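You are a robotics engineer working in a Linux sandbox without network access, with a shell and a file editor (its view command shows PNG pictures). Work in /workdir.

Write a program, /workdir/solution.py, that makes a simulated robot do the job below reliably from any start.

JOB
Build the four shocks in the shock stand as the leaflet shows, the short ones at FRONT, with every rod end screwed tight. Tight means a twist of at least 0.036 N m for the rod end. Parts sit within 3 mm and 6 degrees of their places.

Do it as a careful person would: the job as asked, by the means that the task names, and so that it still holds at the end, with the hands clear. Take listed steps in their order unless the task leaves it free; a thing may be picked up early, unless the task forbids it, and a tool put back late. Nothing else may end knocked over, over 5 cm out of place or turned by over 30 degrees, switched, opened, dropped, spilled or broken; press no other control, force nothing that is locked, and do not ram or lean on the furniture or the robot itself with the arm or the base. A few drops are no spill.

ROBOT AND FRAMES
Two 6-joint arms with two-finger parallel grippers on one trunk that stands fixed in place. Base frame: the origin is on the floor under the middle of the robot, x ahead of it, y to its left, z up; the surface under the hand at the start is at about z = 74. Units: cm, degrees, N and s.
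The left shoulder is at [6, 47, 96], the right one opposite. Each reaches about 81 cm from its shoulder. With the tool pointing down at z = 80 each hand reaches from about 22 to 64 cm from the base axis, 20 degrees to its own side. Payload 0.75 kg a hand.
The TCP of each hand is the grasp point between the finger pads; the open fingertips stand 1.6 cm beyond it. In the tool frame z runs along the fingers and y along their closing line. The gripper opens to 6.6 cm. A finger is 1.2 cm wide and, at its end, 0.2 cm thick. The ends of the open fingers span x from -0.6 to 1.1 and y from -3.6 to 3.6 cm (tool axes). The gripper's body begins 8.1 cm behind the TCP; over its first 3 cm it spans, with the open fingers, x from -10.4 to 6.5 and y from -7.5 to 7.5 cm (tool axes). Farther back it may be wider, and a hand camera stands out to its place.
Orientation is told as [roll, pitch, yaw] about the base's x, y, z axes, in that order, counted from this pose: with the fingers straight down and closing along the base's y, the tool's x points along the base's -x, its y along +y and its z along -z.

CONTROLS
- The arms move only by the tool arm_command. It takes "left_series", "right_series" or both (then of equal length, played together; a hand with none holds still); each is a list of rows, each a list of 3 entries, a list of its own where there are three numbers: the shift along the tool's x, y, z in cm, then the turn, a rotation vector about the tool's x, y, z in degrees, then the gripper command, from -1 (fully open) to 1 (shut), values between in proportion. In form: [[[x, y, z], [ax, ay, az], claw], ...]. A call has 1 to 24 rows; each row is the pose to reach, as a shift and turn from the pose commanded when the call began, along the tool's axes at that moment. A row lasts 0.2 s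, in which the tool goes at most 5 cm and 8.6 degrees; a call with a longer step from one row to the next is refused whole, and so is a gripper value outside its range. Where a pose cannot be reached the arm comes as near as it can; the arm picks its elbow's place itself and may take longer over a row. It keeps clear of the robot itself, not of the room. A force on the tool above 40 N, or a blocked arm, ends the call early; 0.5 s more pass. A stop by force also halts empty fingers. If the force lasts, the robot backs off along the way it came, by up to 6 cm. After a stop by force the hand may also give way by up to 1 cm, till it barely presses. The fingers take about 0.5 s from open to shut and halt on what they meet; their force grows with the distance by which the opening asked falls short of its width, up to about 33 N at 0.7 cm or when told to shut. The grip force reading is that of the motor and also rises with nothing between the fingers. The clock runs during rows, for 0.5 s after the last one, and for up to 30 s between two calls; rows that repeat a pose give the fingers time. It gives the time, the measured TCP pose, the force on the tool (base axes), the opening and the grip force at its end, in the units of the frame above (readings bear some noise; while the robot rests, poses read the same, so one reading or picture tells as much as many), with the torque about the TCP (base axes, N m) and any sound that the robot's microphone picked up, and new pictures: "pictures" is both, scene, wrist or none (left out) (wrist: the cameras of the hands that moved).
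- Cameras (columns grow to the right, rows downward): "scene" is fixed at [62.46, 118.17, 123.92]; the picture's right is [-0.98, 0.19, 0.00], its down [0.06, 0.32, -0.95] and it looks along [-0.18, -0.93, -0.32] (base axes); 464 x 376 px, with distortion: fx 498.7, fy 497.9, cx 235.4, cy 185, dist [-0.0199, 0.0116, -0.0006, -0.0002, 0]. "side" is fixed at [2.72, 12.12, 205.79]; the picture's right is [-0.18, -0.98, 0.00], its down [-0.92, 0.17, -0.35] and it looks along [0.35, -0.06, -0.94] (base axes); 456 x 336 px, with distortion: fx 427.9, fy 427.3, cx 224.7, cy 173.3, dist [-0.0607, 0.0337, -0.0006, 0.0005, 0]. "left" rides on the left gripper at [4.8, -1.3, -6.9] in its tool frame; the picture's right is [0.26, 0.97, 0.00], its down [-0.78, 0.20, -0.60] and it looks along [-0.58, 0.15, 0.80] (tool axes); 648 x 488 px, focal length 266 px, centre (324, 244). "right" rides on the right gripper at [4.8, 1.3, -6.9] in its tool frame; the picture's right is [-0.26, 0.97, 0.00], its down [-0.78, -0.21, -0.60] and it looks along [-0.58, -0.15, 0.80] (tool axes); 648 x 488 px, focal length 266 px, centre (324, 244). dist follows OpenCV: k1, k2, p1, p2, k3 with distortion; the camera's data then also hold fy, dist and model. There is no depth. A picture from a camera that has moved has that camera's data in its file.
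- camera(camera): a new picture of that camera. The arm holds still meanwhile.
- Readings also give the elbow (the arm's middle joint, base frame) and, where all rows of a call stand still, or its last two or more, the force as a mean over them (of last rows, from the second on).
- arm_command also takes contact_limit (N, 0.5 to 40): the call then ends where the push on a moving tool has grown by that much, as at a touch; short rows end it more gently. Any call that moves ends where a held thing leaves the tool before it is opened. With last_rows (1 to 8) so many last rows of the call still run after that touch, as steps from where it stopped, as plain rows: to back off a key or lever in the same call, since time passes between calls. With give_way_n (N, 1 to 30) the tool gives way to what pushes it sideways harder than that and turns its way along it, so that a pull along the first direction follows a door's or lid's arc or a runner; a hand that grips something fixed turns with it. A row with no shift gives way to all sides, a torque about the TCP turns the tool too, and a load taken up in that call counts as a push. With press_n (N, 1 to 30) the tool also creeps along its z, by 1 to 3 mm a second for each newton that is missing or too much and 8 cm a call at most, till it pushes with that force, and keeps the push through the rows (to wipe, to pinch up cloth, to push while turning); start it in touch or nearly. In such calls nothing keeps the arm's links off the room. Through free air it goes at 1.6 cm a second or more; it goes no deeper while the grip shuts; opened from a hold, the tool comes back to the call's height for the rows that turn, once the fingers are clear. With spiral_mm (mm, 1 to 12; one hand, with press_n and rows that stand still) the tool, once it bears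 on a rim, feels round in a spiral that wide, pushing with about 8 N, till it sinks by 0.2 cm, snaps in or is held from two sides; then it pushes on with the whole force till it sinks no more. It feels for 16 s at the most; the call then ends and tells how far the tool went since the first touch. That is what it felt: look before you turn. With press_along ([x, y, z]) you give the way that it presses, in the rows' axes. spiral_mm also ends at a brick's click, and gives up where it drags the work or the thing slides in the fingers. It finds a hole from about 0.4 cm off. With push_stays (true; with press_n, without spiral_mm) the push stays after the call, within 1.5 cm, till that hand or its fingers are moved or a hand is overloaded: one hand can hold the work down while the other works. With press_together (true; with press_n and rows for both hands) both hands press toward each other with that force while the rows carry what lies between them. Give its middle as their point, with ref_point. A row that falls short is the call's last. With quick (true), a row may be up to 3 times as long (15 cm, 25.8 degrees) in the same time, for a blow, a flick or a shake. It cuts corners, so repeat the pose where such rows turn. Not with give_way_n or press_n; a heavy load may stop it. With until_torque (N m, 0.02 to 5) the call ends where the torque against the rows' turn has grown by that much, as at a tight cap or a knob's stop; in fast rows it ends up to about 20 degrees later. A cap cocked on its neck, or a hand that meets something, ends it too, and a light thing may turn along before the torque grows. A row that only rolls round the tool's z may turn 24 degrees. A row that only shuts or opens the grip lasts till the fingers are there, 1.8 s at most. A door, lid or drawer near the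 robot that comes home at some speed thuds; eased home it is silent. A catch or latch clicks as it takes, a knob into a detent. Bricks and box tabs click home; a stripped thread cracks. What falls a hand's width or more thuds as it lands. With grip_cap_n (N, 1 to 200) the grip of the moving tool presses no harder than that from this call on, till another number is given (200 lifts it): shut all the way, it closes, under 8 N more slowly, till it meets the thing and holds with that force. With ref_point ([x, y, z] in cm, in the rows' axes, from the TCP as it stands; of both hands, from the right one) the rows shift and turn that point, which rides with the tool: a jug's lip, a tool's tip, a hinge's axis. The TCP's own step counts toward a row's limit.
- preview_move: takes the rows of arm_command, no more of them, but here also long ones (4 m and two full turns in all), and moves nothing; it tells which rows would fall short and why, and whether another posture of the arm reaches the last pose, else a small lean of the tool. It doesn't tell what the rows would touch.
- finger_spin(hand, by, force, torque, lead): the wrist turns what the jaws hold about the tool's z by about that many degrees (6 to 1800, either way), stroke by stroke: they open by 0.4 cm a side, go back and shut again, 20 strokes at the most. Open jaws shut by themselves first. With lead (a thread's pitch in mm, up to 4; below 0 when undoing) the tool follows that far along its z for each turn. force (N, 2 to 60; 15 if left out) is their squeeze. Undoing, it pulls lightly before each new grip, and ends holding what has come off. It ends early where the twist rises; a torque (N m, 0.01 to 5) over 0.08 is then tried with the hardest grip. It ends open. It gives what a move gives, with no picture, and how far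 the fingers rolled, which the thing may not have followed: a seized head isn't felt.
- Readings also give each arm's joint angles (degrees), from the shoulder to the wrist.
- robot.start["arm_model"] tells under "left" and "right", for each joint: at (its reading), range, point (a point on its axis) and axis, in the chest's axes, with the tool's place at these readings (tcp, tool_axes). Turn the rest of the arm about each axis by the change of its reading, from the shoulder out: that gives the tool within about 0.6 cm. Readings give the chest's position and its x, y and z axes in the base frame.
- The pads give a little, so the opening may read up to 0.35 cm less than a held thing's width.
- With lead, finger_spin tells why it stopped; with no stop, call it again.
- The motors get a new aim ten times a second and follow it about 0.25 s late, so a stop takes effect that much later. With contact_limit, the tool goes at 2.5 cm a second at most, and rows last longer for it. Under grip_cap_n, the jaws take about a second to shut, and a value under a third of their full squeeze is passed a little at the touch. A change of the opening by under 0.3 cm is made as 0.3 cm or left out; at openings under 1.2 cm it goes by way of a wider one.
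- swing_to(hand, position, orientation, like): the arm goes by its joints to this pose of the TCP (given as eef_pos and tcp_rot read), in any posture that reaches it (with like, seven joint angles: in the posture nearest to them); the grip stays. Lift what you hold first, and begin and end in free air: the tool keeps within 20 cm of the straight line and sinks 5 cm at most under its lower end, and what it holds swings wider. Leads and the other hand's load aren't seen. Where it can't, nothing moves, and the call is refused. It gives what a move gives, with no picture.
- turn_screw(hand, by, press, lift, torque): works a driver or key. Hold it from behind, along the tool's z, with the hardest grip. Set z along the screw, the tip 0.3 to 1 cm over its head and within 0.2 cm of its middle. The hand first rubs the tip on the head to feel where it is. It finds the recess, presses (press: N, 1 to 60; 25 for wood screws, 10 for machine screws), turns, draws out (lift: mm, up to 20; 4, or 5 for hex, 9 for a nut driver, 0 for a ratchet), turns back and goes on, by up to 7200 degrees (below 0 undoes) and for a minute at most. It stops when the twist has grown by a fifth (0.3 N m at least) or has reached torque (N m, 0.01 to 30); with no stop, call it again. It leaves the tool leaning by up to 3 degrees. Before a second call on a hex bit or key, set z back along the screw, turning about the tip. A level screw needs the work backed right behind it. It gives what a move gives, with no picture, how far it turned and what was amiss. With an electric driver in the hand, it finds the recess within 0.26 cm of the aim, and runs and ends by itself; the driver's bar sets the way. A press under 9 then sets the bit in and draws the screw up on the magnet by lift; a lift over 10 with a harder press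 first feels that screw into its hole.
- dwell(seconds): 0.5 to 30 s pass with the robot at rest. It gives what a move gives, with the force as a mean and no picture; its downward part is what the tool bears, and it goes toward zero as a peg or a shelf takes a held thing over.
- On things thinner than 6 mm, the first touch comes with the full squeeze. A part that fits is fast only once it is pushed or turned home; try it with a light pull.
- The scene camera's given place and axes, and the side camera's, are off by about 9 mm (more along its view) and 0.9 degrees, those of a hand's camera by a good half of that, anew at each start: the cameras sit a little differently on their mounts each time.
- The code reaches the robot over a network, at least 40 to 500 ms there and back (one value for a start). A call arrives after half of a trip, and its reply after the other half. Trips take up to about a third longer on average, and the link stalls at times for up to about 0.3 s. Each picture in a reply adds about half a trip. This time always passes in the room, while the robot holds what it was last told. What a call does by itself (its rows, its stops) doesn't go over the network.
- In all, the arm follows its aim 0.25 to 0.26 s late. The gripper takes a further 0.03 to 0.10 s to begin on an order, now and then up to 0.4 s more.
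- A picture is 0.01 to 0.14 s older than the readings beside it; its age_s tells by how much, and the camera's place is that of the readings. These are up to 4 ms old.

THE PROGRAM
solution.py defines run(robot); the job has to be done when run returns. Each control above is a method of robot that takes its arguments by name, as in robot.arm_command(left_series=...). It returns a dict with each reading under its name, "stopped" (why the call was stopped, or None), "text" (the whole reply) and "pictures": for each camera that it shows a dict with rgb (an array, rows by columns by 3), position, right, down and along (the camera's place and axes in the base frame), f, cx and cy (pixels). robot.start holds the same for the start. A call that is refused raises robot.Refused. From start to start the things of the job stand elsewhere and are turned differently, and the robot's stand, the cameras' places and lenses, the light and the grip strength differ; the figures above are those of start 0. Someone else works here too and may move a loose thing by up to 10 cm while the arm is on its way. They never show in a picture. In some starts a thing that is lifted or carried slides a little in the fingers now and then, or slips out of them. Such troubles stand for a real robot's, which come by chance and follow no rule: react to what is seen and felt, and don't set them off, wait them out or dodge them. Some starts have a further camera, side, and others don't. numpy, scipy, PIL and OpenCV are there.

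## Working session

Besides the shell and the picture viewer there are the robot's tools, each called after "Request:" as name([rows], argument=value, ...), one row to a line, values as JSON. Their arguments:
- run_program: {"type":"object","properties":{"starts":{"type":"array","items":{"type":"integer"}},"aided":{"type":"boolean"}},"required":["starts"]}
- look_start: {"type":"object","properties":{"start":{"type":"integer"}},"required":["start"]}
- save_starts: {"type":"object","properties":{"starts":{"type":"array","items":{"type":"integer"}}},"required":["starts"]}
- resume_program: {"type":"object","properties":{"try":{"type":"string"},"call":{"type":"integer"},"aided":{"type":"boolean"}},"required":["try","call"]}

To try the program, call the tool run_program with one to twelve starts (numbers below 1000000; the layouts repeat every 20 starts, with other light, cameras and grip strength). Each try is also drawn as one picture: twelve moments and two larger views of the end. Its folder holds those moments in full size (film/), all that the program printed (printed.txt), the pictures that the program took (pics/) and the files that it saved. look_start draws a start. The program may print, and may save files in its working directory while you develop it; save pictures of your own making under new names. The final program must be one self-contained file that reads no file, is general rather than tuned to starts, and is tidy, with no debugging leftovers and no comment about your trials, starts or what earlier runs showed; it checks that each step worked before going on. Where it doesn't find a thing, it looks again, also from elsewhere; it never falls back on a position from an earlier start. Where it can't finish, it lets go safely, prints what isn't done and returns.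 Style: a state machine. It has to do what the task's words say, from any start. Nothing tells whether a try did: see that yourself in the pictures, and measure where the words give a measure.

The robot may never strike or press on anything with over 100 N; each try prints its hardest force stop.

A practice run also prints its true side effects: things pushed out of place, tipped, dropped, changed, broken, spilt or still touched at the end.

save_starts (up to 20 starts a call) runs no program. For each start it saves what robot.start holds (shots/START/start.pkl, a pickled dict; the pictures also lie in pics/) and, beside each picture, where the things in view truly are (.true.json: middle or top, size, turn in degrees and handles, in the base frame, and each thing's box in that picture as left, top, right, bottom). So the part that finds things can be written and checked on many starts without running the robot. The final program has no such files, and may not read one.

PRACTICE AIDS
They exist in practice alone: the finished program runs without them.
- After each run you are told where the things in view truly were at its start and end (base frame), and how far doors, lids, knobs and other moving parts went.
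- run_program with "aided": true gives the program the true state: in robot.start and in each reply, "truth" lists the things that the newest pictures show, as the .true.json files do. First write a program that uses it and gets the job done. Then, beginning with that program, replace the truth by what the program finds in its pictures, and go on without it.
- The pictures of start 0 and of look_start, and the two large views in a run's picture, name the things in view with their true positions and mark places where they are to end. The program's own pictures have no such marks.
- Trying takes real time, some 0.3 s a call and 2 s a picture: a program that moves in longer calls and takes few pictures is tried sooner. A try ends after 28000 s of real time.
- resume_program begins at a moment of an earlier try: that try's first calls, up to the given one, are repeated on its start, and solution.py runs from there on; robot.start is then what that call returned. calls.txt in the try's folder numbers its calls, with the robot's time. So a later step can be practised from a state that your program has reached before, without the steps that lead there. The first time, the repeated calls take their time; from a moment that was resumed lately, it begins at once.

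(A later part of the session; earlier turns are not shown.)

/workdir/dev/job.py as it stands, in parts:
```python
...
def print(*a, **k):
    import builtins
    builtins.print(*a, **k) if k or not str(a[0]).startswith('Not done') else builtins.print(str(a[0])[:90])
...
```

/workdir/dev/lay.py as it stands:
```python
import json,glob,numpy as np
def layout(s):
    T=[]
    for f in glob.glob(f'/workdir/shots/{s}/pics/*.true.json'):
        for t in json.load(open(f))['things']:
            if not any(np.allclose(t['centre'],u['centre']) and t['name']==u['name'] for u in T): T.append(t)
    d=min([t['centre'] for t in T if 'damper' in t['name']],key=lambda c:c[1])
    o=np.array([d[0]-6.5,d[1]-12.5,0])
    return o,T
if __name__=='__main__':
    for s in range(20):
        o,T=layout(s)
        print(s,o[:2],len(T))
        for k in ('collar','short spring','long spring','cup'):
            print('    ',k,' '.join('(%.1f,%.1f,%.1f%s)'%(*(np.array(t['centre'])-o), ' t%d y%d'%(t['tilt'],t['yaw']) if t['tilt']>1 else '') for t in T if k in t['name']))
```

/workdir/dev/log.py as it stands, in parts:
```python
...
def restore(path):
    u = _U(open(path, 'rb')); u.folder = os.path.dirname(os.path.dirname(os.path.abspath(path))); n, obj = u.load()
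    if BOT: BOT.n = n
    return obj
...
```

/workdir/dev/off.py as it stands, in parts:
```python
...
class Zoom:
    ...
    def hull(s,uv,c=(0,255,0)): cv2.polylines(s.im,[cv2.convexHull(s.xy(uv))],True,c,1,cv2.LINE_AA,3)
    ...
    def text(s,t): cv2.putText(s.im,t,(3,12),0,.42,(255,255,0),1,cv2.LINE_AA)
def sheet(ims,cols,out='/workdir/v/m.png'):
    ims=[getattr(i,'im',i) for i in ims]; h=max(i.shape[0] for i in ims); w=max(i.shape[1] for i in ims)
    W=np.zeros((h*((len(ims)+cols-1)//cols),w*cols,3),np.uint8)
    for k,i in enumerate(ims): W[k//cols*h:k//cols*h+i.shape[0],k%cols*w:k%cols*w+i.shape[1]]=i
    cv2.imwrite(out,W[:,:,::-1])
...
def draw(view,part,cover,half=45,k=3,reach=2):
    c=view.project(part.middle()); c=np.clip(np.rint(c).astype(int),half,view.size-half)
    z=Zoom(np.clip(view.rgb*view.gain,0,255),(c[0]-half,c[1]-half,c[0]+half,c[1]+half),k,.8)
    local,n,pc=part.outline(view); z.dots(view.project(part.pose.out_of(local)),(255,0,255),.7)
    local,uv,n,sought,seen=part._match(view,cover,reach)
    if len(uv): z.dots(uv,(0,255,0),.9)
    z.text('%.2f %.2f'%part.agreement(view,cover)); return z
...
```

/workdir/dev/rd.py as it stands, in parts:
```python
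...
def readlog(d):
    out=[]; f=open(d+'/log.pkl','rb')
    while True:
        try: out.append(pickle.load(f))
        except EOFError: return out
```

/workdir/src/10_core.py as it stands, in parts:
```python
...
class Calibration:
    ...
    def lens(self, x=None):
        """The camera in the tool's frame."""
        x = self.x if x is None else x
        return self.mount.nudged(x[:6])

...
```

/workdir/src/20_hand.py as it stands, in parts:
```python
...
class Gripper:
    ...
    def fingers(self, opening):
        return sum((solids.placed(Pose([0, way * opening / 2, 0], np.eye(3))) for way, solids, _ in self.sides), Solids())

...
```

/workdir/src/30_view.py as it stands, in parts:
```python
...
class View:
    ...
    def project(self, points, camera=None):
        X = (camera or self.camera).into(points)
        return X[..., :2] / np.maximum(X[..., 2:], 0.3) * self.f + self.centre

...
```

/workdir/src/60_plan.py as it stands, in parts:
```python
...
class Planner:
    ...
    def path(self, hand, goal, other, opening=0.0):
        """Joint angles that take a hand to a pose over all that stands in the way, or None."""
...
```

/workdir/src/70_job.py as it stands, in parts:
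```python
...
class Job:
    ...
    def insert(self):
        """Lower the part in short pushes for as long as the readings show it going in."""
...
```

```bash
cd /workdir && cat dev/rd.py; cat > /tmp/a.py <<'E'
import sys; sys.path.insert(0,'/workdir/dev')
from off import *
L=readlog('/workdir/runs/013_start2')
for n,name,kw,rep in L:
    if n in (415,417,421): print(n,name,rep['text'][:900],'\n')
L=readlog('/workdir/runs/013_start5')
for n,name,kw,rep in L:
    if n in (398,399,437): print(n,name,rep['text'][:700],'\n')
E
python3 /tmp/a.py; sed -n '/^\[39[3-9] /p' runs/013_start5/log.txt | cut -c1-200;  sed -n '/^\[43[2-8] /p' runs/013_start5/log.txt | cut -c1-200
```

```text
import pickle
def readlog(d):
    out=[]; f=open(d+'/log.pkl','rb')
    while True:
        try: out.append(pickle.load(f))
        except EOFError: return out
415 arm_command t: 797.8
left_eef_pos: [49.49, -2.5, 96.78]
left_tcp_rot: [-2.7, -50.8, -81.2]
left_contact_force: [0.4, -2.1, 0.2]
left_torque: [0.03, 0.03, 0.01]
left_opening: 6.6
left_finger_force: 0.1
left_joint angles: [39.0, 42.1, 0.0, 57.2, 46.0, 50.5, -64.2]
left_elbow: [25.1, 31.49, 114.3]
right_eef_pos: [29.85, -22.37, 83.46]
right_tcp_rot: [-2.1, 32.8, -176.2]
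right_contact_force: [-1.2, 1.0, 2.3]
right_torque: [-0.08, 0.02, 0.0]
right_opening: 4.28
right_finger_force: 0.0
right_joint angles: [60.5, 7.3, 0.0, 138.3, -64.8, 28.6, -67.0]
right_elbow: [10.8, -38.49, 125.01]
right joints allow a turn about the tool's z of: [240.0, -110.0]
chest position: [-0.01, -0.01, 95.99]
chest axes: [[1.0, 0.0, 0.0], [0.0, 1.0, 0.0], [0.0, 0.0, 1.0]] 

417 arm_command t: 799.5
left_eef_pos: [49.5, -2.49, 96.79]
left_tcp_rot: [-2.7, -50.8, -81.3]
left_contact_force: [1.0, -0.7, -0.8]
left_torque: [0.07, 0.02, -0.02]
left_opening: 6.6
left_finger_force: 0.1
left_joint angles: [39.0, 42.1, 0.0, 57.2, 46.0, 50.5, -64.2]
left_elbow: [25.09, 31.6, 114.29]
right_eef_pos: [30.87, -22.41, 80.95]
right_tcp_rot: [-1.6, 32.4, -176.3]
right_contact_force: [-4.3, -3.8, 3.5]
right_torque: [-0.04, -0.02, -0.01]
right_opening: 4.28
right_finger_force: 0.1
right_joint angles: [58.6, 13.0, 0.0, 137.4, -73.1, 26.3, -59.0]
right_elbow: [12.49, -36.29, 123.91]
right hand out of reach, approached as far as the arm can: row 3 (row 3: the arm would meet the robot's body; short by 1.6 cm and 1.0 degrees)
right joints allow a turn about the tool's z of: [230.0, -110.0]
chest position: [-0.01, -0.01, 95.99]
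chest axes: [[1.0, 0.0, 0.0], [0.0, 1.0, 0.0], [0.0, 0.0, 1.0]] 

421 arm_command t: 803.8
left_eef_pos: [49.51, -2.49, 96.81]
left_tcp_rot: [-2.7, -50.8, -81.3]
left_contact_force: [1.2, -0.3, -0.3]
left_torque: [0.01, 0.04, 0.02]
left_opening: 6.6
left_finger_force: 0.1
left_joint angles: [39.0, 42.1, 0.0, 57.2, 46.0, 50.5, -64.2]
left_elbow: [25.09, 31.6, 114.29]
right_eef_pos: [31.18, -22.36, 80.8]
right_tcp_rot: [-2.2, 32.3, -177.2]
right_contact_force: [-0.1, 0.0, 0.5]
right_torque: [0.01, 0.07, 0.05]
right_opening: 4.28
right_finger_force: 0.0
right_joint angles: [58.1, 13.4, 0.0, 137.1, -73.7, 25.7, -58.2]
right_elbow: [12.81, -36.21, 123.79]
right hand out of reach, approached as far as the arm can: row 1 (row 1: the arm would meet the robot's body; short by 1.4 cm and 1.0 degrees)
right joints allow a turn about the tool's z of: [230.0, -110.0]
chest position: [-0.01, -0.01, 95.99]
chest axes: [[1.0, 0.0, 0.0], [0.0, 1.0, 0.0], [0.0, 0.0, 1.0]] 

398 arm_command t: 736.0
left_eef_pos: [37.84, 1.51, 79.11]
left_tcp_rot: [4.1, -8.3, -59.4]
left_contact_force: [2.4, -3.3, -1.1]
left_torque: [-0.01, 0.05, 0.0]
left_opening: 3.72
left_finger_force: 0.0
left_joint angles: [56.3, 46.4, 0.0, 70.5, -4.5, 54.8, -0.5]
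left_elbow: [20.29, 25.51, 112.39]
right_eef_pos: [28.17, -28.92, 76.77]
right_tcp_rot: [1.1, 15.4, 37.6]
right_contact_force: [-0.4, 0.0, -0.7]
right_torque: [-0.04, 0.09, -0.03]
right_opening: 4.28
right_finger_force: 0.0
right_joint angles: [38.3, 23.6, 0.0, 123.2, 1.7, 48.6, -0.5]
right_elbow: [19.69, -36.2, 121.09]
right joints allow a turn about the tool's z of: [170.0, -170.0]
chest position: [-0.02, -0.0, 96.01]
chest axes: [[1.0, 0.0, 0. 

399 arm_command t: 737.5
left_eef_pos: [37.84, 1.51, 79.12]
left_tcp_rot: [4.1, -8.3, -59.4]
left_contact_force: [0.8, -3.0, 0.2]
left_mean force: [2.04, -2.87, -0.83]
left_torque: [0.05, 0.05, 0.01]
left_opening: 3.72
left_finger_force: 0.1
left_joint angles: [56.3, 46.4, 0.0, 70.5, -4.5, 54.8, -0.5]
left_elbow: [20.29, 25.51, 112.39]
right_eef_pos: [28.21, -28.89, 76.76]
right_tcp_rot: [1.1, 15.3, 37.6]
right_contact_force: [-0.2, 0.5, 0.1]
right_mean force: [-0.49, 0.07, -0.1]
right_torque: [-0.03, 0.06, -0.06]
right_opening: 0.0
right_finger_force: 26.1
right_joint angles: [38.3, 23.6, 0.0, 123.2, 1.7, 48.5, -0.5]
right_elbow: [19.69, -36.2, 121.09]
right joints allow a turn about the tool's z of: [170. 

437 arm_command t: 807.8
left_eef_pos: [37.49, 1.53, 76.04]
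left_tcp_rot: [2.9, -17.2, -65.1]
left_contact_force: [1.6, -3.5, -1.6]
left_mean force: [2.98, -4.36, -1.2]
left_torque: [-0.02, -0.08, 0.05]
left_opening: 0.0
left_finger_force: 25.2
left_joint angles: [55.3, 44.7, 0.0, 82.3, 0.1, 35.6, -9.4]
left_elbow: [20.39, 26.18, 113.1]
right_eef_pos: [28.4, -28.65, 80.62]
right_tcp_rot: [1.8, 10.2, 37.5]
right_contact_force: [1.8, 0.8, -2.0]
right_mean force: [1.2, 0.84, -1.82]
right_torque: [-0.03, 0.01, -0.01]
right_opening: 4.32
right_finger_force: 0.0
right_joint angles: [38.0, 14.9, 0.0, 125.8, 2.5, 49.6, -1.2]
right_elbow: [16.59, -38.7, 123.52]
left joints allow a turn about the tool's z of: [160.0, 

[394 731]    move r 23 to [-16.08 -21.53  84.06] miss [-0.01  0.02 -0.03] dq [ 0.1   0.11 -0.07 -0.1   0.07 -0.02] F [-1.7, -1.2, -0.3] T [0.0, -0.15, -0.05] op 4.28 0.1 
[395 731]    look r True 53 0.45 [-0.   -0.02 -0.   -0.03  0.02 -0.01]
[395 731]    examine True cup [-15.32 -20.78  75.35] yaw 6 tilt 0.0 [1.   0.96] ['spring cup [-15.3 -20.8  75.3] y-139.0 t0']
[395 731] == pick
[396 734]    move r 6 to [-16.71 -22.17  77.58] miss [ 0.12  0.09 -0.07] dq [-0.03  0.19 -0.21  0.01 -0.16 -0.05] F [1.0, 0.8, -0.9] T [-0.01, 0.04, 0.0] op 4.28 0.2 
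[397 735]    move r 1 to [-16.71 -22.17  77.58] miss [ 0.02 -0.01 -0.04] dq [-0.02  0.03  0.05 -0.02 -0.17  0.01] F [-1.9, -1.9, 0.0] T [-0.03, -0.1, -0.08] op 4.28 0.0 
[397 735]    settled r [ 0.02 -0.   -0.04] [-0.07  0.14 -0.02]
[398 736]    move r 1 to [-16.71 -22.18  76.68] miss [-0.   -0.06 -0.03] dq [-0.02  0.1  -0.04 -0.14  0.11 -0.08] F [-0.4, 0.0, -0.7] T [-0.04, 0.09, -0.03] op 4.28 0.0 
[398 736]    settled r [-0.02 -0.07 -0.04] [-0.24  0.34  0.16]
[399 738]    opening r 0.0 -> 0.0 26.1 
[399 738] SETBACK the fingers missed a cup
[432 802]    move l 14 to [-8.67  9.07 84.09] miss [-0.08  0.06 -0.07] dq [-0.03  0.02  0.05  0.26  0.22 -0.63] F [-1.4, 1.9, -0.7] T [-0.05, -0.03, 0.02] op 4.32 0.1 
[433 802]    look l True 95 0.66 [ 0.02 -0.02  0.02 -0.02 -0.04 -0.01]
[433 802]    examine True cup [-8.04  7.85 75.31] yaw 13 tilt 1.1 [1.   0.82] ['spring cup [-8.   7.8 75.3] y79.0 t0']
[433 802] == pick
[434 804]    move l 6 to [-8.07  7.94 77.72] miss [-0.16  0.15 -0.11] dq [ 0.01 -0.03  0.18  0.12  0.36 -0.35] F [-2.6, 4.4, -1.1] T [-0.05, -0.05, -0.03] op 4.32 0.0 
[435 806]    move l 1 to [-8.08  7.94 77.73] miss [-0.07  0.01 -0.  ] dq [ 0.02 -0.   -0.03  0.11  0.22 -0.19] F [0.1, 0.2, -1.4] T [0.01, 0.1, 0.04] op 4.32 0.0 
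[435 806]    settled l [-0.07  0.02 -0.  ] [ 0.01  0.03 -0.13]
[436 807]    move l 1 to [-8.08  7.95 76.82] miss [ 0.03 -0.01  0.09] dq [-0.04 -0.11  0.05  0.13 -0.06  0.09] F [1.6, -4.5, -1.1] T [-0.08, -0.08, 0.07] op 4.32 0.0 
[436 807]    settled l [ 0.02 -0.01  0.09] [-0.21 -0.08  0.24]
[437 808]    opening l 0.0 -> 0.0 25.2 
[437 808] SETBACK the fingers missed a cup
[438 809]    opening l 4.3 -> 4.32 0.1 
```

```bash
cd /workdir && ls runs/013_start5/ck | grep -n examine | tail -12 | tr '\n' ' '; cat > /tmp/a.py <<'E'
import sys; sys.path.insert(0,'/workdir/dev')
from off import *
ims=[]
for d,n in (('013_start5',433),('013_start5',395),('013_start0',428),('013_start2',185)):
    part,views,cover=restore('/workdir/runs/%s/ck/%04d_examine.pkl'%(d,n))
    v=views[0]; h=v.hand; lens=h.calibration.lens()
    print(d,h.side,h.calibration.x[:6],np.sqrt(np.diag(h.calibration.cov))[:6],h.calibration.x[6:],h.opening)
    z=Zoom(np.clip(v.rgb*v.gain,0,255),(120,130,540,400),2,.7)
    for c in h.gripper.fingers(h.opening).corners: z.hull(v.project(c,lens),(255,0,255))
    z.text(d+h.side); ims.append(z)
sheet(ims,2)
E
python3 /tmp/a.py
```

```text
75:0265_examine.pkl 82:0287_examine.pkl 89:0306_examine.pkl 96:0324_examine.pkl 103:0340_examine.pkl 124:0395_examine.pkl 127:0403_examine.pkl 134:0424_examine.pkl 137:0433_examine.pkl 141:0443_examine.pkl 144:0450_examine.pkl 147:0458_examine.pkl 013_start5 left [ 0.17  0.13  0.43 -0.18  0.34 -0.04] [0.02 0.05 0.02 0.02 0.03 0.49] [  0.94  -0.23  -0.24   3.8   -3.31   0.81 -46.43   7.3    0.25  -0.11   0.41   2.06  -0.05  -0.09] 4.32
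013_start5 right [ 0.24 -0.21  0.41 -0.2   0.19 -0.08] [0.02 0.04 0.02 0.02 0.03 0.49] [ -1.12  -0.1    0.29  -3.47  -0.48  -4.03 -45.08   7.11   0.07  -0.31   0.09   2.15  -0.02   0.01] 4.28
013_start0 right [ 0.32  0.23 -0.62 -0.45 -0.25 -0.09] [0.02 0.04 0.02 0.02 0.03 0.49] [ -0.58   0.01  -0.44  -1.56   0.68  -2.57 -45.05   1.92  -0.1   -0.17   0.21   1.07  -0.02  -0.08] 2.19
013_start2 right [-0.04  0.08 -0.38  0.15 -0.25 -0.05] [0.03 0.05 0.04 0.04 0.04 0.49] [ -0.32   0.4   -0.49   1.68   1.54  -1.53 -49.66  21.62   0.01   0.01  -0.1   -0.32  -0.06  -0.12] 4.49
```

View /workdir/v/m.png

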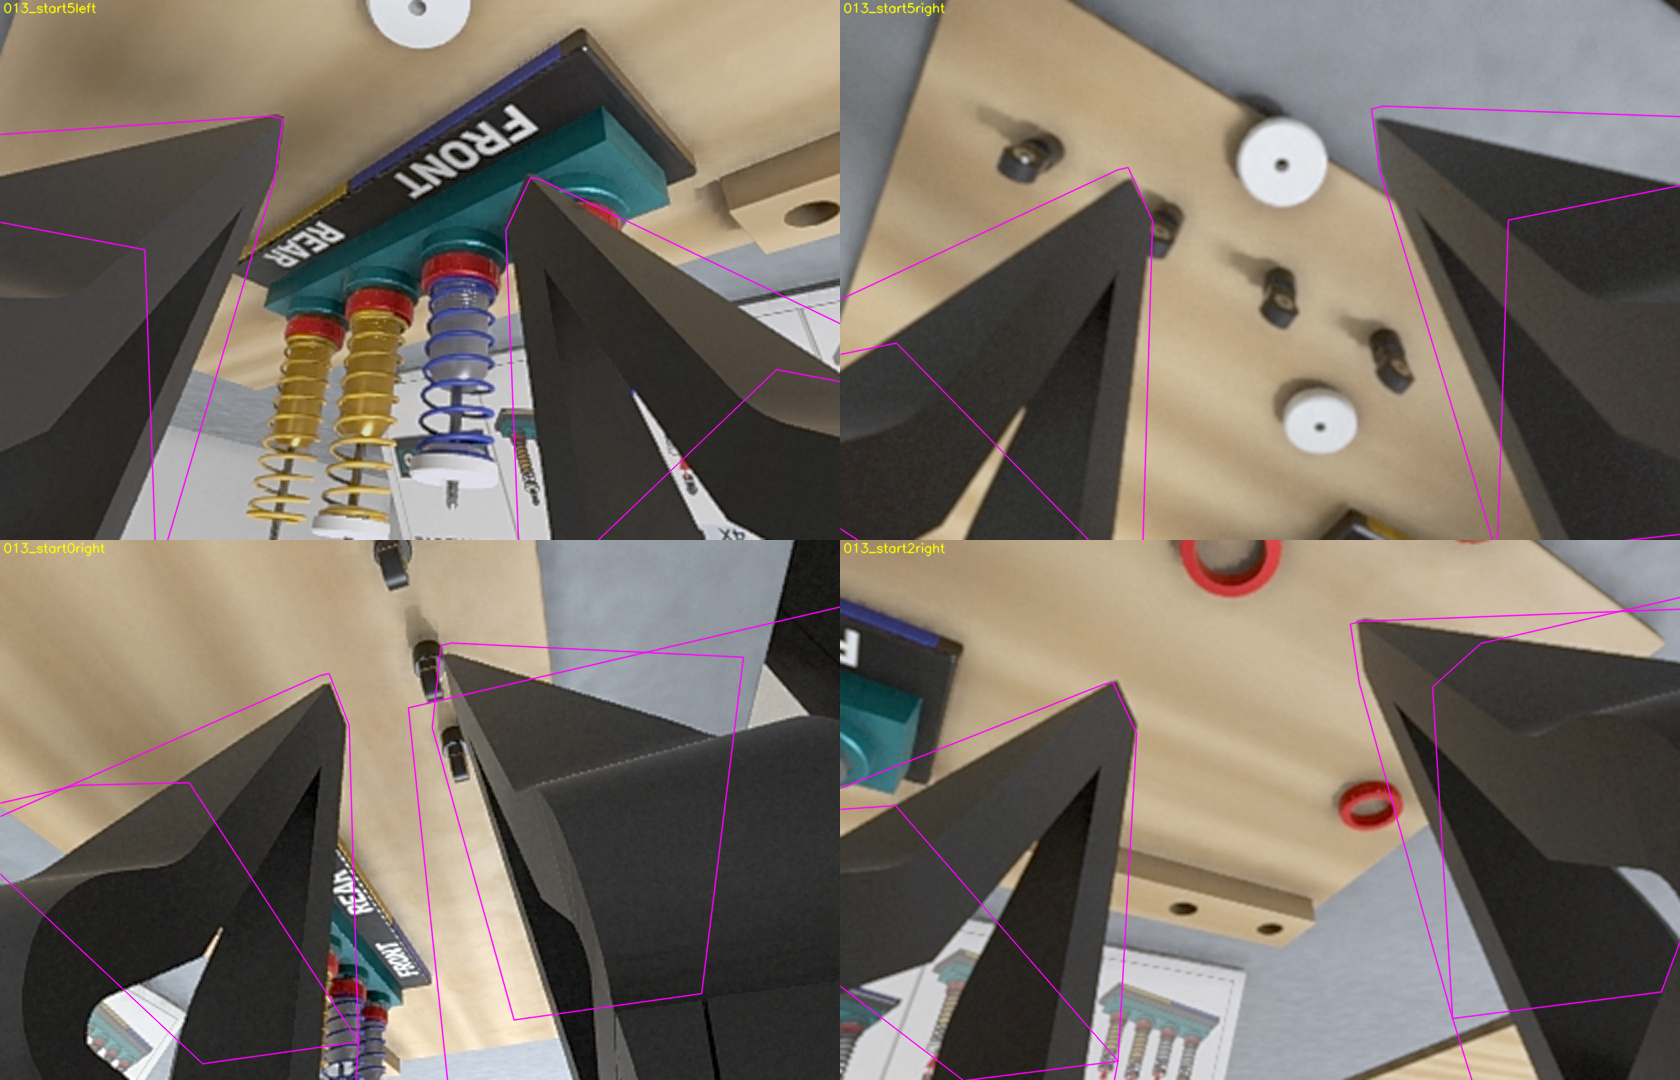

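```bash
cd /workdir && ls runs/013_start5/ck | grep load | tail -12 | tr '\n' ' '; cat > /tmp/a.py <<'E'
import sys; sys.path.insert(0,'/workdir/dev')
from off import *
ims=[]
for d,n in (('013_start5',350),('013_start5',356),('013_start5',385),('013_start5',412)):
    f=glob.glob('/workdir/runs/%s/ck/%04d_load.pkl'%(d,n)) or sorted(x for x in glob.glob('/workdir/runs/%s/ck/*_load.pkl'%d) if int(os.path.basename(x)[:4])>=n)
    part,views,cover=restore(f[0])
    for v in views: ims.append(draw(v,part,cover,70,3))
sheet(ims,4)
E
python3 /tmp/a.py; cat runs/013_start5/printed.txt | tail -5; python3 - <<'E'
import sys; sys.path.insert(0,'/workdir/dev')
from rd import readlog
L=readlog('/workdir/runs/013_start5')
for n,name,kw,rep in L:
    if n>430 and isinstance(rep,dict) and rep.get('truth'):
        print(n,[(t['centre'],t['tilt']) for t in rep['truth'] if 'cup' in t['name']])
E
```

```text
0255_load.pkl 0277_load.pkl 0296_load.pkl 0315_load.pkl 0332_load.pkl 0350_load.pkl 0356_load.pkl 0366_load.pkl 0373_load.pkl 0381_load.pkl 0385_load.pkl 0412_load.pkl Setback: a cup is not where it was
Setback: the fingers missed a cup
Setback: the fingers missed a cup
Setback: the fingers missed a cup
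Not done: the cup of shock 1 is not in place; the cup of shock 4 is not in place; the rod 
431 [([37.0, 1.0, 75.3], 0), ([30.1, -26.6, 75.3], 0), ([45.0, -4.4, 85.1], 0), ([45.0, -9.2, 86.7], 0)]
432 [([37.0, 1.0, 75.3], 0), ([30.1, -26.6, 75.3], 0), ([45.0, -4.4, 85.1], 0), ([45.0, -9.2, 86.7], 0)]
433 [([37.0, 1.0, 75.3], 0), ([30.1, -26.6, 75.3], 0), ([45.0, -4.4, 85.1], 0), ([45.0, -9.2, 86.7], 0)]
434 [([37.9, 6.0, 75.3], 0), ([30.1, -26.6, 75.3], 0), ([45.0, -4.4, 85.1], 0), ([45.0, -9.2, 86.7], 0)]
435 [([37.9, 6.0, 75.3], 0), ([30.1, -26.6, 75.3], 0), ([45.0, -4.4, 85.1], 0), ([45.0, -9.2, 86.7], 0)]
436 [([37.9, 6.0, 75.3], 0), ([30.1, -26.6, 75.3], 0), ([45.0, -4.4, 85.1], 0), ([45.0, -9.2, 86.7], 0)]
437 [([37.9, 6.0, 75.3], 0), ([30.1, -26.6, 75.3], 0), ([45.0, -4.4, 85.1], 0), ([45.0, -9.2, 86.7], 0)]
438 [([37.9, 6.0, 75.3], 0), ([30.1, -26.6, 75.3], 0), ([45.0, -4.4, 85.1], 0), ([45.0, -9.2, 86.7], 0)]
439 [([37.9, 6.0, 75.3], 0), ([30.1, -26.6, 75.3], 0), ([45.0, -4.4, 85.1], 0), ([45.0, -9.2, 86.7], 0)]
440 [([37.9, 6.0, 75.3], 0), ([30.1, -26.6, 75.3], 0), ([45.0, -4.4, 85.1], 0), ([45.0, -9.2, 86.7], 0)]
441 [([37.9, 6.0, 75.3], 0), ([30.1, -26.6, 75.3], 0), ([45.0, -4.4, 85.1], 0), ([45.0, -9.2, 86.7], 0)]
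442 [([37.9, 6.0, 75.3], 0), ([30.1, -26.6, 75.3], 0), ([45.0, -4.4, 85.1], 0), ([45.0, -9.2, 86.7], 0)]
443 [([37.9, 6.0, 75.3], 0), ([30.1, -26.6, 75.3], 0), ([45.0, -4.4, 85.1], 0), ([45.0, -9.2, 86.7], 0)]
444 [([37.9, 6.0, 75.3], 0), ([30.1, -26.6, 75.3], 0), ([45.0, -4.4, 85.1], 0), ([45.0, -9.2, 86.7], 0)]
445 [([37.9, 6.0, 75.3], 0), ([30.1, -26.6, 75.3], 0), ([45.0, -4.4, 85.1], 0), ([45.0, -9.2, 86.7], 0)]
446 [([37.9, 6.0, 75.3], 0), ([30.2, -26.1, 75.3], 0), ([45.0, -4.4, 85.1], 0), ([45.0, -9.2, 86.7], 0)]
447 [([37.9, 6.0, 75.3], 0), ([30.2, -26.1, 75.3], 0), ([45.0, -4.4, 85.1], 0), ([45.0, -9.2, 86.7], 0)]
448 [([37.9, 6.0, 75.3], 0), ([30.2, -26.1, 75.3], 0), ([45.0, -4.4, 85.1], 0), ([45.0, -9.2, 86.7], 0)]
449 [([37.9, 6.0, 75.3], 0), ([30.2, -26.1, 75.3], 0), ([45.0, -4.4, 85.1], 0), ([45.0, -9.2, 86.7], 0)]
450 [([37.9, 6.0, 75.3], 0), ([30.2, -26.1, 75.3], 0), ([45.0, -4.4, 85.1], 0), ([45.0, -9.2, 86.7], 0)]
451 [([37.9, 6.0, 75.3], 0), ([30.2, -26.1, 75.3], 0), ([45.0, -4.4, 85.1], 0), ([45.0, -9.2, 86.7], 0)]
452 [([37.9, 6.0, 75.3], 0), ([30.2, -26.1, 75.3], 0), ([45.0, -4.4, 85.1], 0), ([45.0, -9.2, 86.7], 0)]
453 [([37.9, 6.0, 75.3], 0), ([30.2, -26.1, 75.3], 0), ([45.0, -4.4, 85.1], 0), ([45.0, -9.2, 86.7], 0)]
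454 [([37.9, 6.0, 75.3], 0), ([30.3, -26.2, 75.3], 0), ([45.0, -4.4, 85.1], 0), ([45.0, -9.2, 86.7], 0)]
455 [([37.9, 6.0, 75.3], 0), ([30.3, -26.2, 75.3], 0), ([45.0, -4.4, 85.1], 0), ([45.0, -9.2, 86.7], 0)]
456 [([37.9, 6.0, 75.3], 0), ([30.3, -26.2, 75.3], 0), ([45.0, -4.4, 85.1], 0), ([45.0, -9.2, 86.7], 0)]
457 [([37.9, 6.0, 75.3], 0), ([30.3, -26.2, 75.3], 0), ([45.0, -4.4, 85.1], 0), ([45.0, -9.2, 86.7], 0)]
458 [([37.9, 6.0, 75.3], 0), ([30.3, -26.2, 75.3], 0), ([45.0, -4.4, 85.1], 0), ([45.0, -9.2, 86.7], 0)]
459 [([37.9, 6.0, 75.3], 0), ([30.3, -26.2, 75.3], 0), ([45.0, -4.4, 85.1], 0), ([45.0, -9.2, 86.7], 0)]
460 [([37.9, 6.0, 75.3], 0), ([30.3, -26.2, 75.3], 0), ([45.0, -4.4, 85.1], 0), ([45.0, -9.2, 86.7], 0)]
461 [([37.9, 6.0, 75.3], 0), ([30.3, -26.2, 75.3], 0), ([45.0, -4.4, 85.1], 0), ([45.0, -9.2, 86.7], 0)]
462 [([37.9, 6.0, 75.3], 0), ([30.5, -26.0, 75.3], 0), ([45.0, -4.4, 85.1], 0), ([45.0, -9.2, 86.7], 0)]
463 [([37.9, 6.0, 75.3], 0), ([30.5, -26.0, 75.3], 0), ([45.0, -4.4, 85.1], 0), ([45.0, -9.2, 86.7], 0)]
464 [([37.9, 6.0, 75.3], 0), ([30.5, -26.0, 75.3], 0), ([45.0, -4.4, 85.1], 0), ([45.0, -9.2, 86.7], 0)]
465 [([37.9, 6.0, 75.3], 0), ([30.5, -26.0, 75.3], 0), ([45.0, -4.4, 85.1], 0), ([45.0, -9.2, 86.7], 0)]
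466 [([37.9, 6.0, 75.3], 0), ([30.5, -26.0, 75.3], 0), ([45.0, -4.4, 85.1], 0), ([45.0, -9.2, 86.7], 0)]
```

View /workdir/v/m.png

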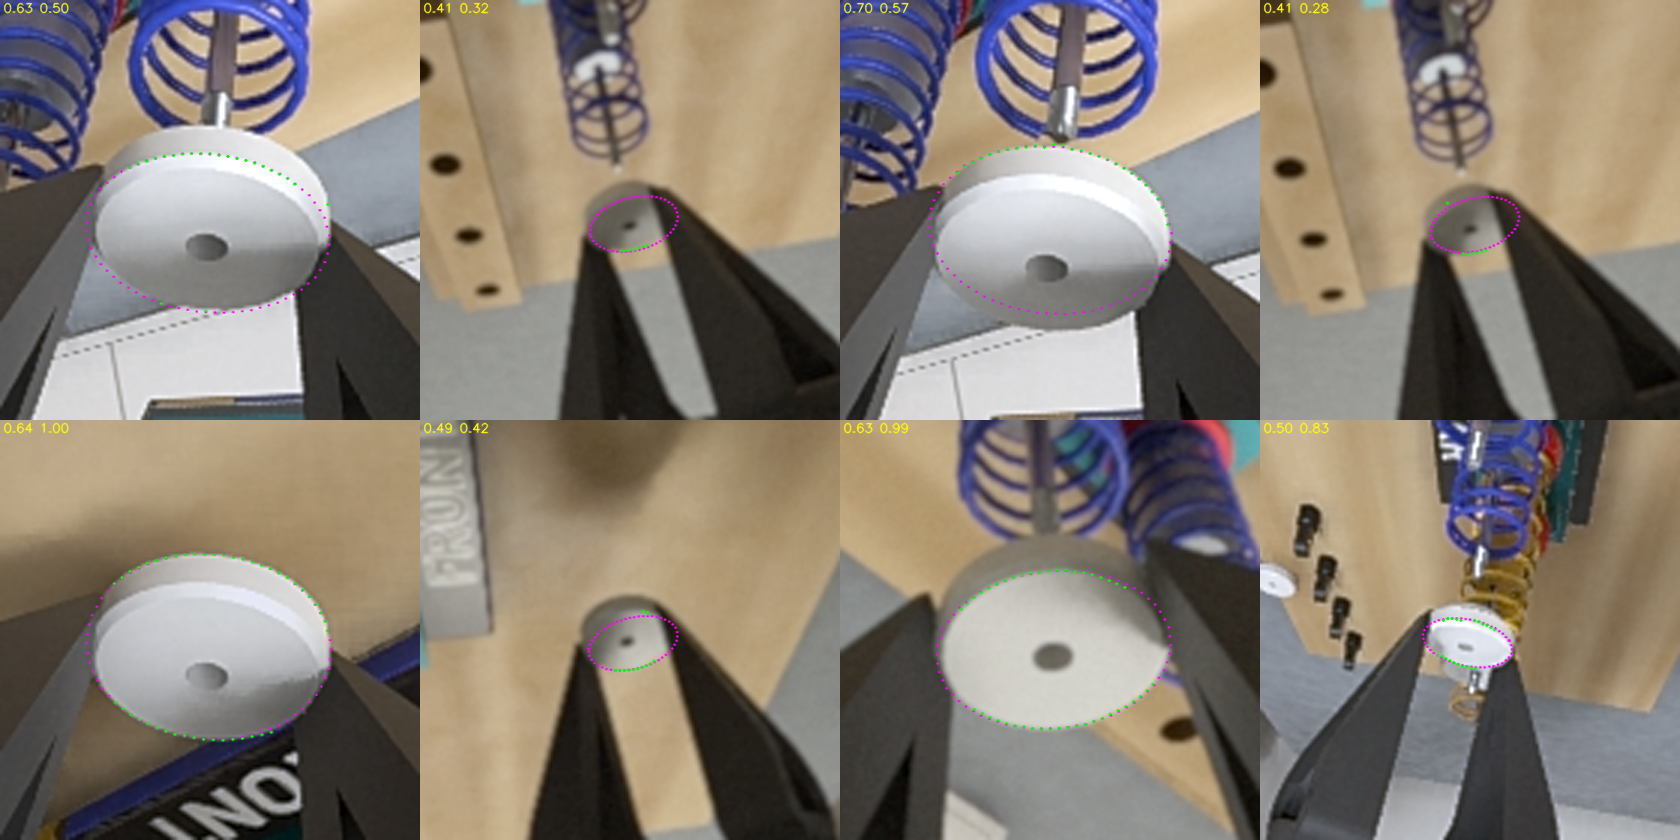

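```bash
cd /workdir && ls runs/013_start2/film | tr '\n' ' '; python3 - <<'E'
import sys,glob,re; sys.path.insert(0,'/workdir/dev')
from rd import readlog
for d in sorted(glob.glob('/workdir/runs/*')):
    try: L=readlog(d)
    except Exception as e: continue
    for n,name,kw,rep in L:
        t=rep['text'] if isinstance(rep,dict) and 'text' in rep else str(rep) if isinstance(rep,str) else ''
        for l in t.splitlines():
            if 'out of reach' in l or 'robot\'s body' in l or 'other arm' in l:
                s='left' if l.startswith('left') else 'right'
                print(d[14:],n,name,l[-110:],rep.get(s+'_eef_pos') if isinstance(rep,dict) else '',rep.get(s+'_joint angles') if isinstance(rep,dict) else '')
E
```

```text
00_0s.png 01_44s.png 02_67s.png 03_118s.png 04_174s.png 05_215s.png 06_303s.png 07_382s.png 08_533s.png 09_736s.png 10_819s.png 11_912s.png Traceback (most recent call last):
  File "<stdin>", line 6, in <module>
ValueError: too many values to unpack (expected 4)
```

View /workdir/runs/013_start2/film.png

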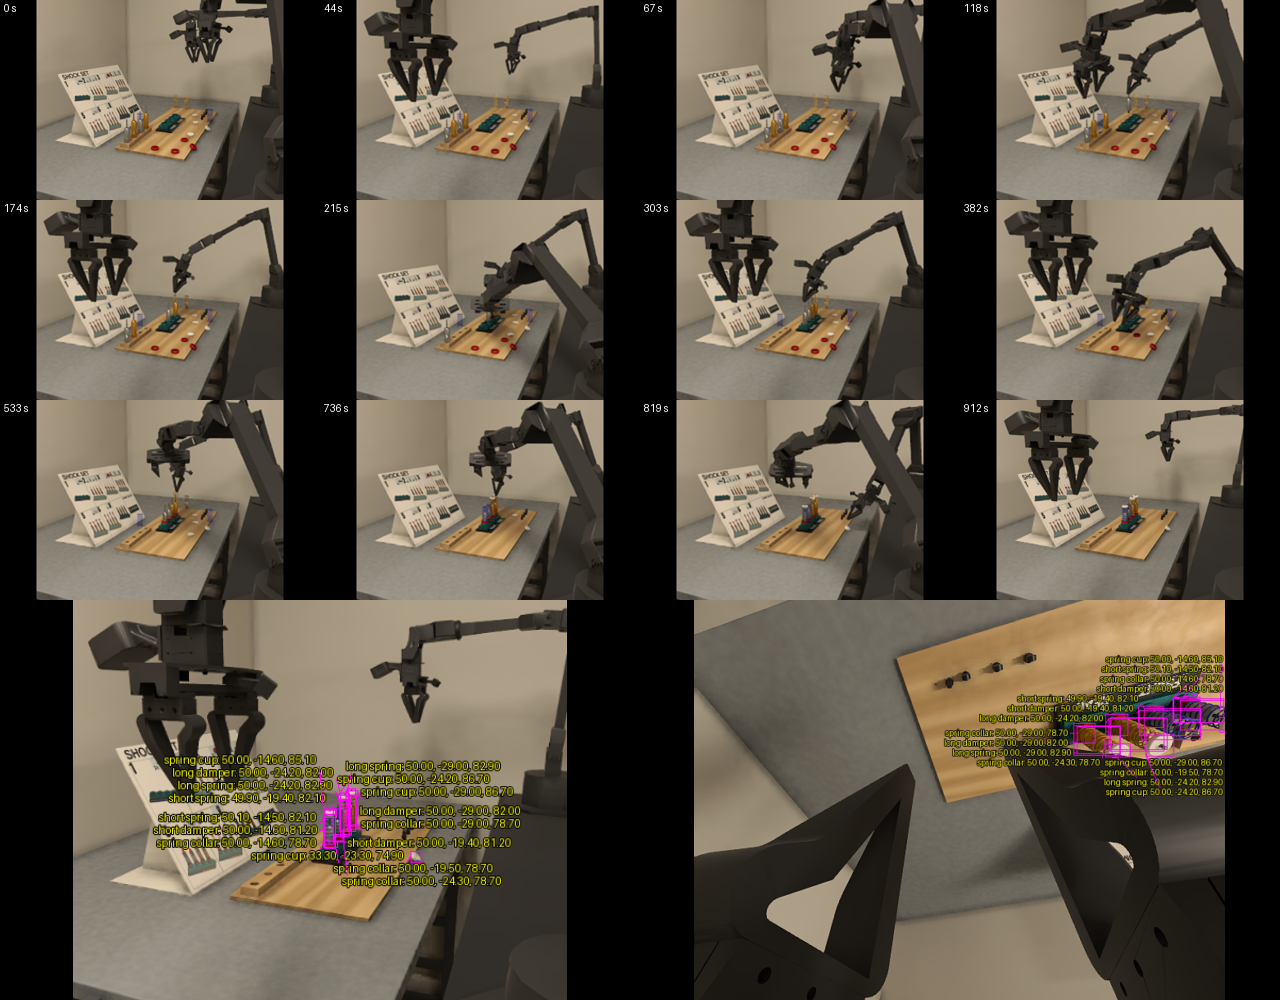

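```bash
cd /workdir && python3 - <<'E'
import cv2,numpy as np
a=cv2.imread('runs/013_start2/film/10_819s.png'); b=cv2.imread('start0/pics/000_side.png'); print(a.shape,b.shape)
f=lambda i,h:(255*(cv2.resize(i,(int(i.shape[1]*h/i.shape[0]),h),interpolation=cv2.INTER_CUBIC)/255.)**.6).astype(np.uint8)
cv2.imwrite('v/m.png',np.hstack([f(a,640),f(b,640)]))
E
python3 - <<'E'
import sys,glob,re; sys.path.insert(0,'/workdir/dev')
from rd import readlog
for d in sorted(glob.glob('/workdir/runs/*')):
    try: L=readlog(d)
    except Exception as e: continue
    for x in L:
        if len(x)!=4: continue
        n,name,kw,rep=x
        t=rep['text'] if isinstance(rep,dict) and 'text' in rep else str(rep) if isinstance(rep,str) else ''
        for l in t.splitlines():
            if ('out of reach' in l or 'robot\'s body' in l or 'other arm' in l) and not (d.endswith('013_start2') and n>421):
                s='left' if l.startswith('left') else 'right'
                print(d[14:],n,name,l[-100:],rep.get(s+'_eef_pos') if isinstance(rep,dict) else '',rep.get(s+'_joint angles') if isinstance(rep,dict) else '')
E
```

```text
(400, 640, 3) (336, 456, 3)
007_start3 78 arm_command far as the arm can: row 3 (row 3: the arm would meet the other arm; short by 0.4 cm and 0.0 degrees) [33.02, 2.15, 82.26] [60.9, 46.3, 0.0, 63.8, 1.0, 63.8, -6.3]
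007_start3 79 arm_command far as the arm can: row 1 (row 1: the arm would meet the other arm; short by 1.9 cm and 2.0 degrees) [33.02, 2.17, 82.22] [60.9, 46.3, 0.0, 63.9, 1.0, 63.7, -6.3]
007_start3 80 arm_command far as the arm can: row 1 (row 1: the arm would meet the other arm; short by 1.5 cm and 2.0 degrees) [32.99, 2.18, 82.2] [60.9, 46.3, 0.0, 63.9, 1.0, 63.6, -6.3]
007_start3 81 arm_command far as the arm can: row 1 (row 1: the arm would meet the other arm; short by 1.7 cm and 2.0 degrees) [32.98, 2.19, 82.17] [60.9, 46.3, 0.0, 63.9, 1.1, 63.6, -6.3]
011_start0 19 arm_command  as the arm can: row 9 (row 9: the arm would meet the robot's body; short by 0.7 cm and 5.0 degrees) [-7.61, -5.96, 98.35] [108.4, 14.0, 0.0, 86.3, -0.1, 77.8, -39.7]
011_start0 39 arm_command  as the arm can: row 9 (row 9: the arm would meet the robot's body; short by 0.7 cm and 5.0 degrees) [-7.58, -5.89, 98.14] [108.2, 14.1, 0.0, 86.5, 0.1, 77.4, -39.2]
011_start0 59 arm_command s the arm can: row 10 (row 10: the arm would meet the robot's body; short by 0.8 cm and 6.0 degrees) [-7.68, -6.01, 98.19] [108.4, 14.0, 0.0, 86.6, 0.1, 77.4, -39.0]
011_start0 79 arm_command  as the arm can: row 9 (row 9: the arm would meet the robot's body; short by 0.7 cm and 5.0 degrees) [-7.67, -6.01, 98.18] [108.4, 14.0, 0.0, 86.6, 0.0, 77.4, -39.0]
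011_start0 99 arm_command s the arm can: row 10 (row 10: the arm would meet the robot's body; short by 0.8 cm and 6.0 degrees) [-7.61, -5.94, 98.31] [108.3, 14.0, 0.0, 86.4, 0.0, 77.6, -39.3]
011_start0 119 arm_command  as the arm can: row 9 (row 9: the arm would meet the robot's body; short by 0.7 cm and 5.0 degrees) [-7.71, -6.08, 98.24] [108.4, 13.8, 0.0, 86.8, 0.3, 77.4, -39.3]
011_start0 139 arm_command  as the arm can: row 9 (row 9: the arm would meet the robot's body; short by 0.8 cm and 6.0 degrees) [-7.57, -5.81, 98.12] [108.2, 14.2, 0.0, 86.5, 0.1, 77.2, -38.2]
011_start0 159 arm_command  as the arm can: row 9 (row 9: the arm would meet the robot's body; short by 0.6 cm and 4.0 degrees) [-7.69, -6.01, 98.19] [108.3, 14.1, 0.0, 86.5, 0.3, 77.7, -39.9]
011_start0 179 arm_command  as the arm can: row 9 (row 9: the arm would meet the robot's body; short by 0.8 cm and 6.0 degrees) [-7.62, -5.89, 98.35] [108.3, 14.0, 0.0, 86.4, 0.0, 77.5, -38.5]
011_start0 199 arm_command  as the arm can: row 9 (row 9: the arm would meet the robot's body; short by 0.7 cm and 5.0 degrees) [-7.66, -5.97, 98.19] [108.3, 14.1, 0.0, 86.5, 0.1, 77.5, -38.9]
011_start0 219 arm_command  as the arm can: row 9 (row 9: the arm would meet the robot's body; short by 0.7 cm and 5.0 degrees) [-7.59, -5.89, 98.18] [108.4, 14.0, 0.0, 86.7, -0.1, 77.1, -38.7]
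011_start0 239 arm_command  as the arm can: row 9 (row 9: the arm would meet the robot's body; short by 0.8 cm and 5.0 degrees) [-7.67, -5.97, 98.27] [108.4, 14.1, 0.0, 86.3, 0.1, 77.6, -38.7]
011_start0 259 arm_command  as the arm can: row 9 (row 9: the arm would meet the robot's body; short by 0.6 cm and 4.0 degrees) [-7.73, -6.13, 98.24] [108.6, 13.7, 0.0, 86.9, -0.1, 77.3, -39.9]
011_start0 279 arm_command s the arm can: row 10 (row 10: the arm would meet the robot's body; short by 0.8 cm and 6.0 degrees) [-7.64, -5.93, 98.07] [108.2, 13.9, 0.0, 87.0, 0.2, 76.8, -39.5]
011_start0 299 arm_command  as the arm can: row 9 (row 9: the arm would meet the robot's body; short by 0.8 cm and 5.0 degrees) [-7.52, -5.85, 98.23] [108.1, 14.2, 0.0, 86.2, 0.1, 77.7, -39.4]
011_start0 319 arm_command  as the arm can: row 9 (row 9: the arm would meet the robot's body; short by 0.9 cm and 6.0 degrees) [-7.61, -5.91, 98.19] [108.3, 13.9, 0.0, 86.7, 0.1, 77.1, -38.1]
011_start0 339 arm_command  as the arm can: row 9 (row 9: the arm would meet the robot's body; short by 0.7 cm and 5.0 degrees) [-7.67, -6.06, 98.21] [108.4, 13.9, 0.0, 86.7, 0.2, 77.4, -38.7]
011_start0 359 arm_command s the arm can: row 10 (row 10: the arm would meet the robot's body; short by 0.9 cm and 7.0 degrees) [-7.71, -5.92, 98.18] [108.4, 14.1, 0.0, 86.4, 0.1, 77.4, -38.3]
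011_start0 379 arm_command  as the arm can: row 9 (row 9: the arm would meet the robot's body; short by 0.9 cm and 6.0 degrees) [-7.51, -5.74, 98.16] [108.1, 14.1, 0.0, 86.5, 0.0, 77.0, -38.5]
011_start0 399 arm_command s the arm can: row 10 (row 10: the arm would meet the robot's body; short by 0.8 cm and 6.0 degrees) [-7.66, -5.99, 98.15] [108.4, 14.1, 0.0, 86.6, 0.1, 77.5, -39.0]
011_start0 419 arm_command  as the arm can: row 9 (row 9: the arm would meet the robot's body; short by 0.7 cm and 5.0 degrees) [-7.69, -5.97, 98.19] [108.4, 14.0, 0.0, 86.6, 0.1, 77.3, -38.6]
011_start0 439 arm_command s the arm can: row 10 (row 10: the arm would meet the robot's body; short by 0.9 cm and 6.0 degrees) [-7.62, -5.88, 98.21] [108.3, 14.2, 0.0, 86.3, 0.0, 77.5, -38.9]
011_start0 459 arm_command  as the arm can: row 9 (row 9: the arm would meet the robot's body; short by 0.8 cm and 6.0 degrees) [-7.69, -6.09, 98.19] [108.5, 13.8, 0.0, 86.9, 0.0, 77.2, -38.3]
011_start0 479 arm_command  as the arm can: row 9 (row 9: the arm would meet the robot's body; short by 0.8 cm and 6.0 degrees) [-7.62, -5.87, 98.25] [108.3, 14.1, 0.0, 86.3, 0.1, 77.4, -38.4]
011_start0 499 arm_command  as the arm can: row 9 (row 9: the arm would meet the robot's body; short by 0.9 cm and 7.0 degrees) [-7.67, -5.83, 98.26] [108.3, 14.2, 0.0, 86.2, 0.1, 77.5, -37.6]
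011_start0 519 arm_command s the arm can: row 10 (row 10: the arm would meet the robot's body; short by 0.8 cm and 6.0 degrees) [-7.56, -5.97, 98.26] [108.2, 13.8, 0.0, 86.7, 0.1, 77.3, -39.8]
011_start0 539 arm_command s the arm can: row 10 (row 10: the arm would meet the robot's body; short by 0.9 cm and 6.0 degrees) [-7.61, -5.9, 98.22] [108.2, 14.0, 0.0, 86.6, 0.2, 77.1, -39.1]
011_start0 559 arm_command  as the arm can: row 9 (row 9: the arm would meet the robot's body; short by 0.8 cm and 6.0 degrees) [-7.54, -5.8, 98.26] [108.2, 14.0, 0.0, 86.4, -0.1, 77.3, -38.2]
011_start0 579 arm_command s the arm can: row 10 (row 10: the arm would meet the robot's body; short by 0.9 cm and 7.0 degrees) [-7.51, -5.82, 98.1] [108.1, 14.1, 0.0, 86.7, 0.0, 77.0, -38.8]
011_start0 599 arm_command s the arm can: row 10 (row 10: the arm would meet the robot's body; short by 0.8 cm and 7.0 degrees) [-7.67, -5.96, 98.17] [108.4, 14.0, 0.0, 86.6, 0.1, 77.3, -38.5]
011_start0 619 arm_command  as the arm can: row 9 (row 9: the arm would meet the robot's body; short by 0.9 cm and 7.0 degrees) [-7.66, -5.86, 98.1] [108.2, 14.0, 0.0, 86.8, 0.3, 76.9, -37.6]
011_start0 639 arm_command  as the arm can: row 9 (row 9: the arm would meet the robot's body; short by 0.7 cm and 5.0 degrees) [-7.61, -5.93, 98.27] [108.3, 14.0, 0.0, 86.4, 0.1, 77.5, -39.6]
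011_start0 659 arm_command  as the arm can: row 9 (row 9: the arm would meet the robot's body; short by 0.6 cm and 5.0 degrees) [-7.65, -6.03, 98.29] [108.4, 13.7, 0.0, 86.8, 0.0, 77.2, -39.5]
011_start0 679 arm_command s the arm can: row 10 (row 10: the arm would meet the robot's body; short by 0.9 cm and 6.0 degrees) [-7.6, -5.87, 98.18] [108.2, 14.2, 0.0, 86.4, 0.2, 77.5, -38.9]
011_start0 699 arm_command s the arm can: row 10 (row 10: the arm would meet the robot's body; short by 0.8 cm and 6.0 degrees) [-7.59, -5.92, 98.3] [108.2, 14.0, 0.0, 86.4, 0.2, 77.6, -39.1]
011_start0 719 arm_command  as the arm can: row 9 (row 9: the arm would meet the robot's body; short by 0.6 cm and 4.0 degrees) [-7.69, -6.11, 98.33] [108.6, 13.8, 0.0, 86.6, -0.3, 77.6, -39.6]
011_start0 739 arm_command  as the arm can: row 9 (row 9: the arm would meet the robot's body; short by 0.8 cm and 6.0 degrees) [-7.68, -5.98, 98.3] [108.4, 13.9, 0.0, 86.5, 0.0, 77.4, -38.1]
011_start0 759 arm_command  as the arm can: row 9 (row 9: the arm would meet the robot's body; short by 0.7 cm and 5.0 degrees) [-7.68, -5.93, 98.2] [108.4, 14.1, 0.0, 86.4, 0.0, 77.5, -38.5]
011_start0 779 arm_command  as the arm can: row 9 (row 9: the arm would meet the robot's body; short by 0.8 cm and 5.0 degrees) [-7.63, -5.9, 98.16] [108.4, 14.1, 0.0, 86.4, 0.0, 77.4, -38.7]
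011_start0 799 arm_command  as the arm can: row 9 (row 9: the arm would meet the robot's body; short by 0.8 cm and 6.0 degrees) [-7.6, -5.83, 98.3] [108.3, 14.1, 0.0, 86.3, 0.1, 77.5, -38.1]
013_start2 417 arm_command  as the arm can: row 3 (row 3: the arm would meet the robot's body; short by 1.6 cm and 1.0 degrees) [30.87, -22.41, 80.95] [58.6, 13.0, 0.0, 137.4, -73.1, 26.3, -59.0]
013_start2 419 arm_command  as the arm can: row 1 (row 1: the arm would meet the robot's body; short by 0.8 cm and 0.0 degrees) [31.18, -22.37, 80.79] [58.1, 13.5, 0.0, 137.1, -73.7, 25.7, -58.2]
013_start2 421 arm_command  as the arm can: row 1 (row 1: the arm would meet the robot's body; short by 1.4 cm and 1.0 degrees) [31.18, -22.36, 80.8] [58.1, 13.4, 0.0, 137.1, -73.7, 25.7, -58.2]
```

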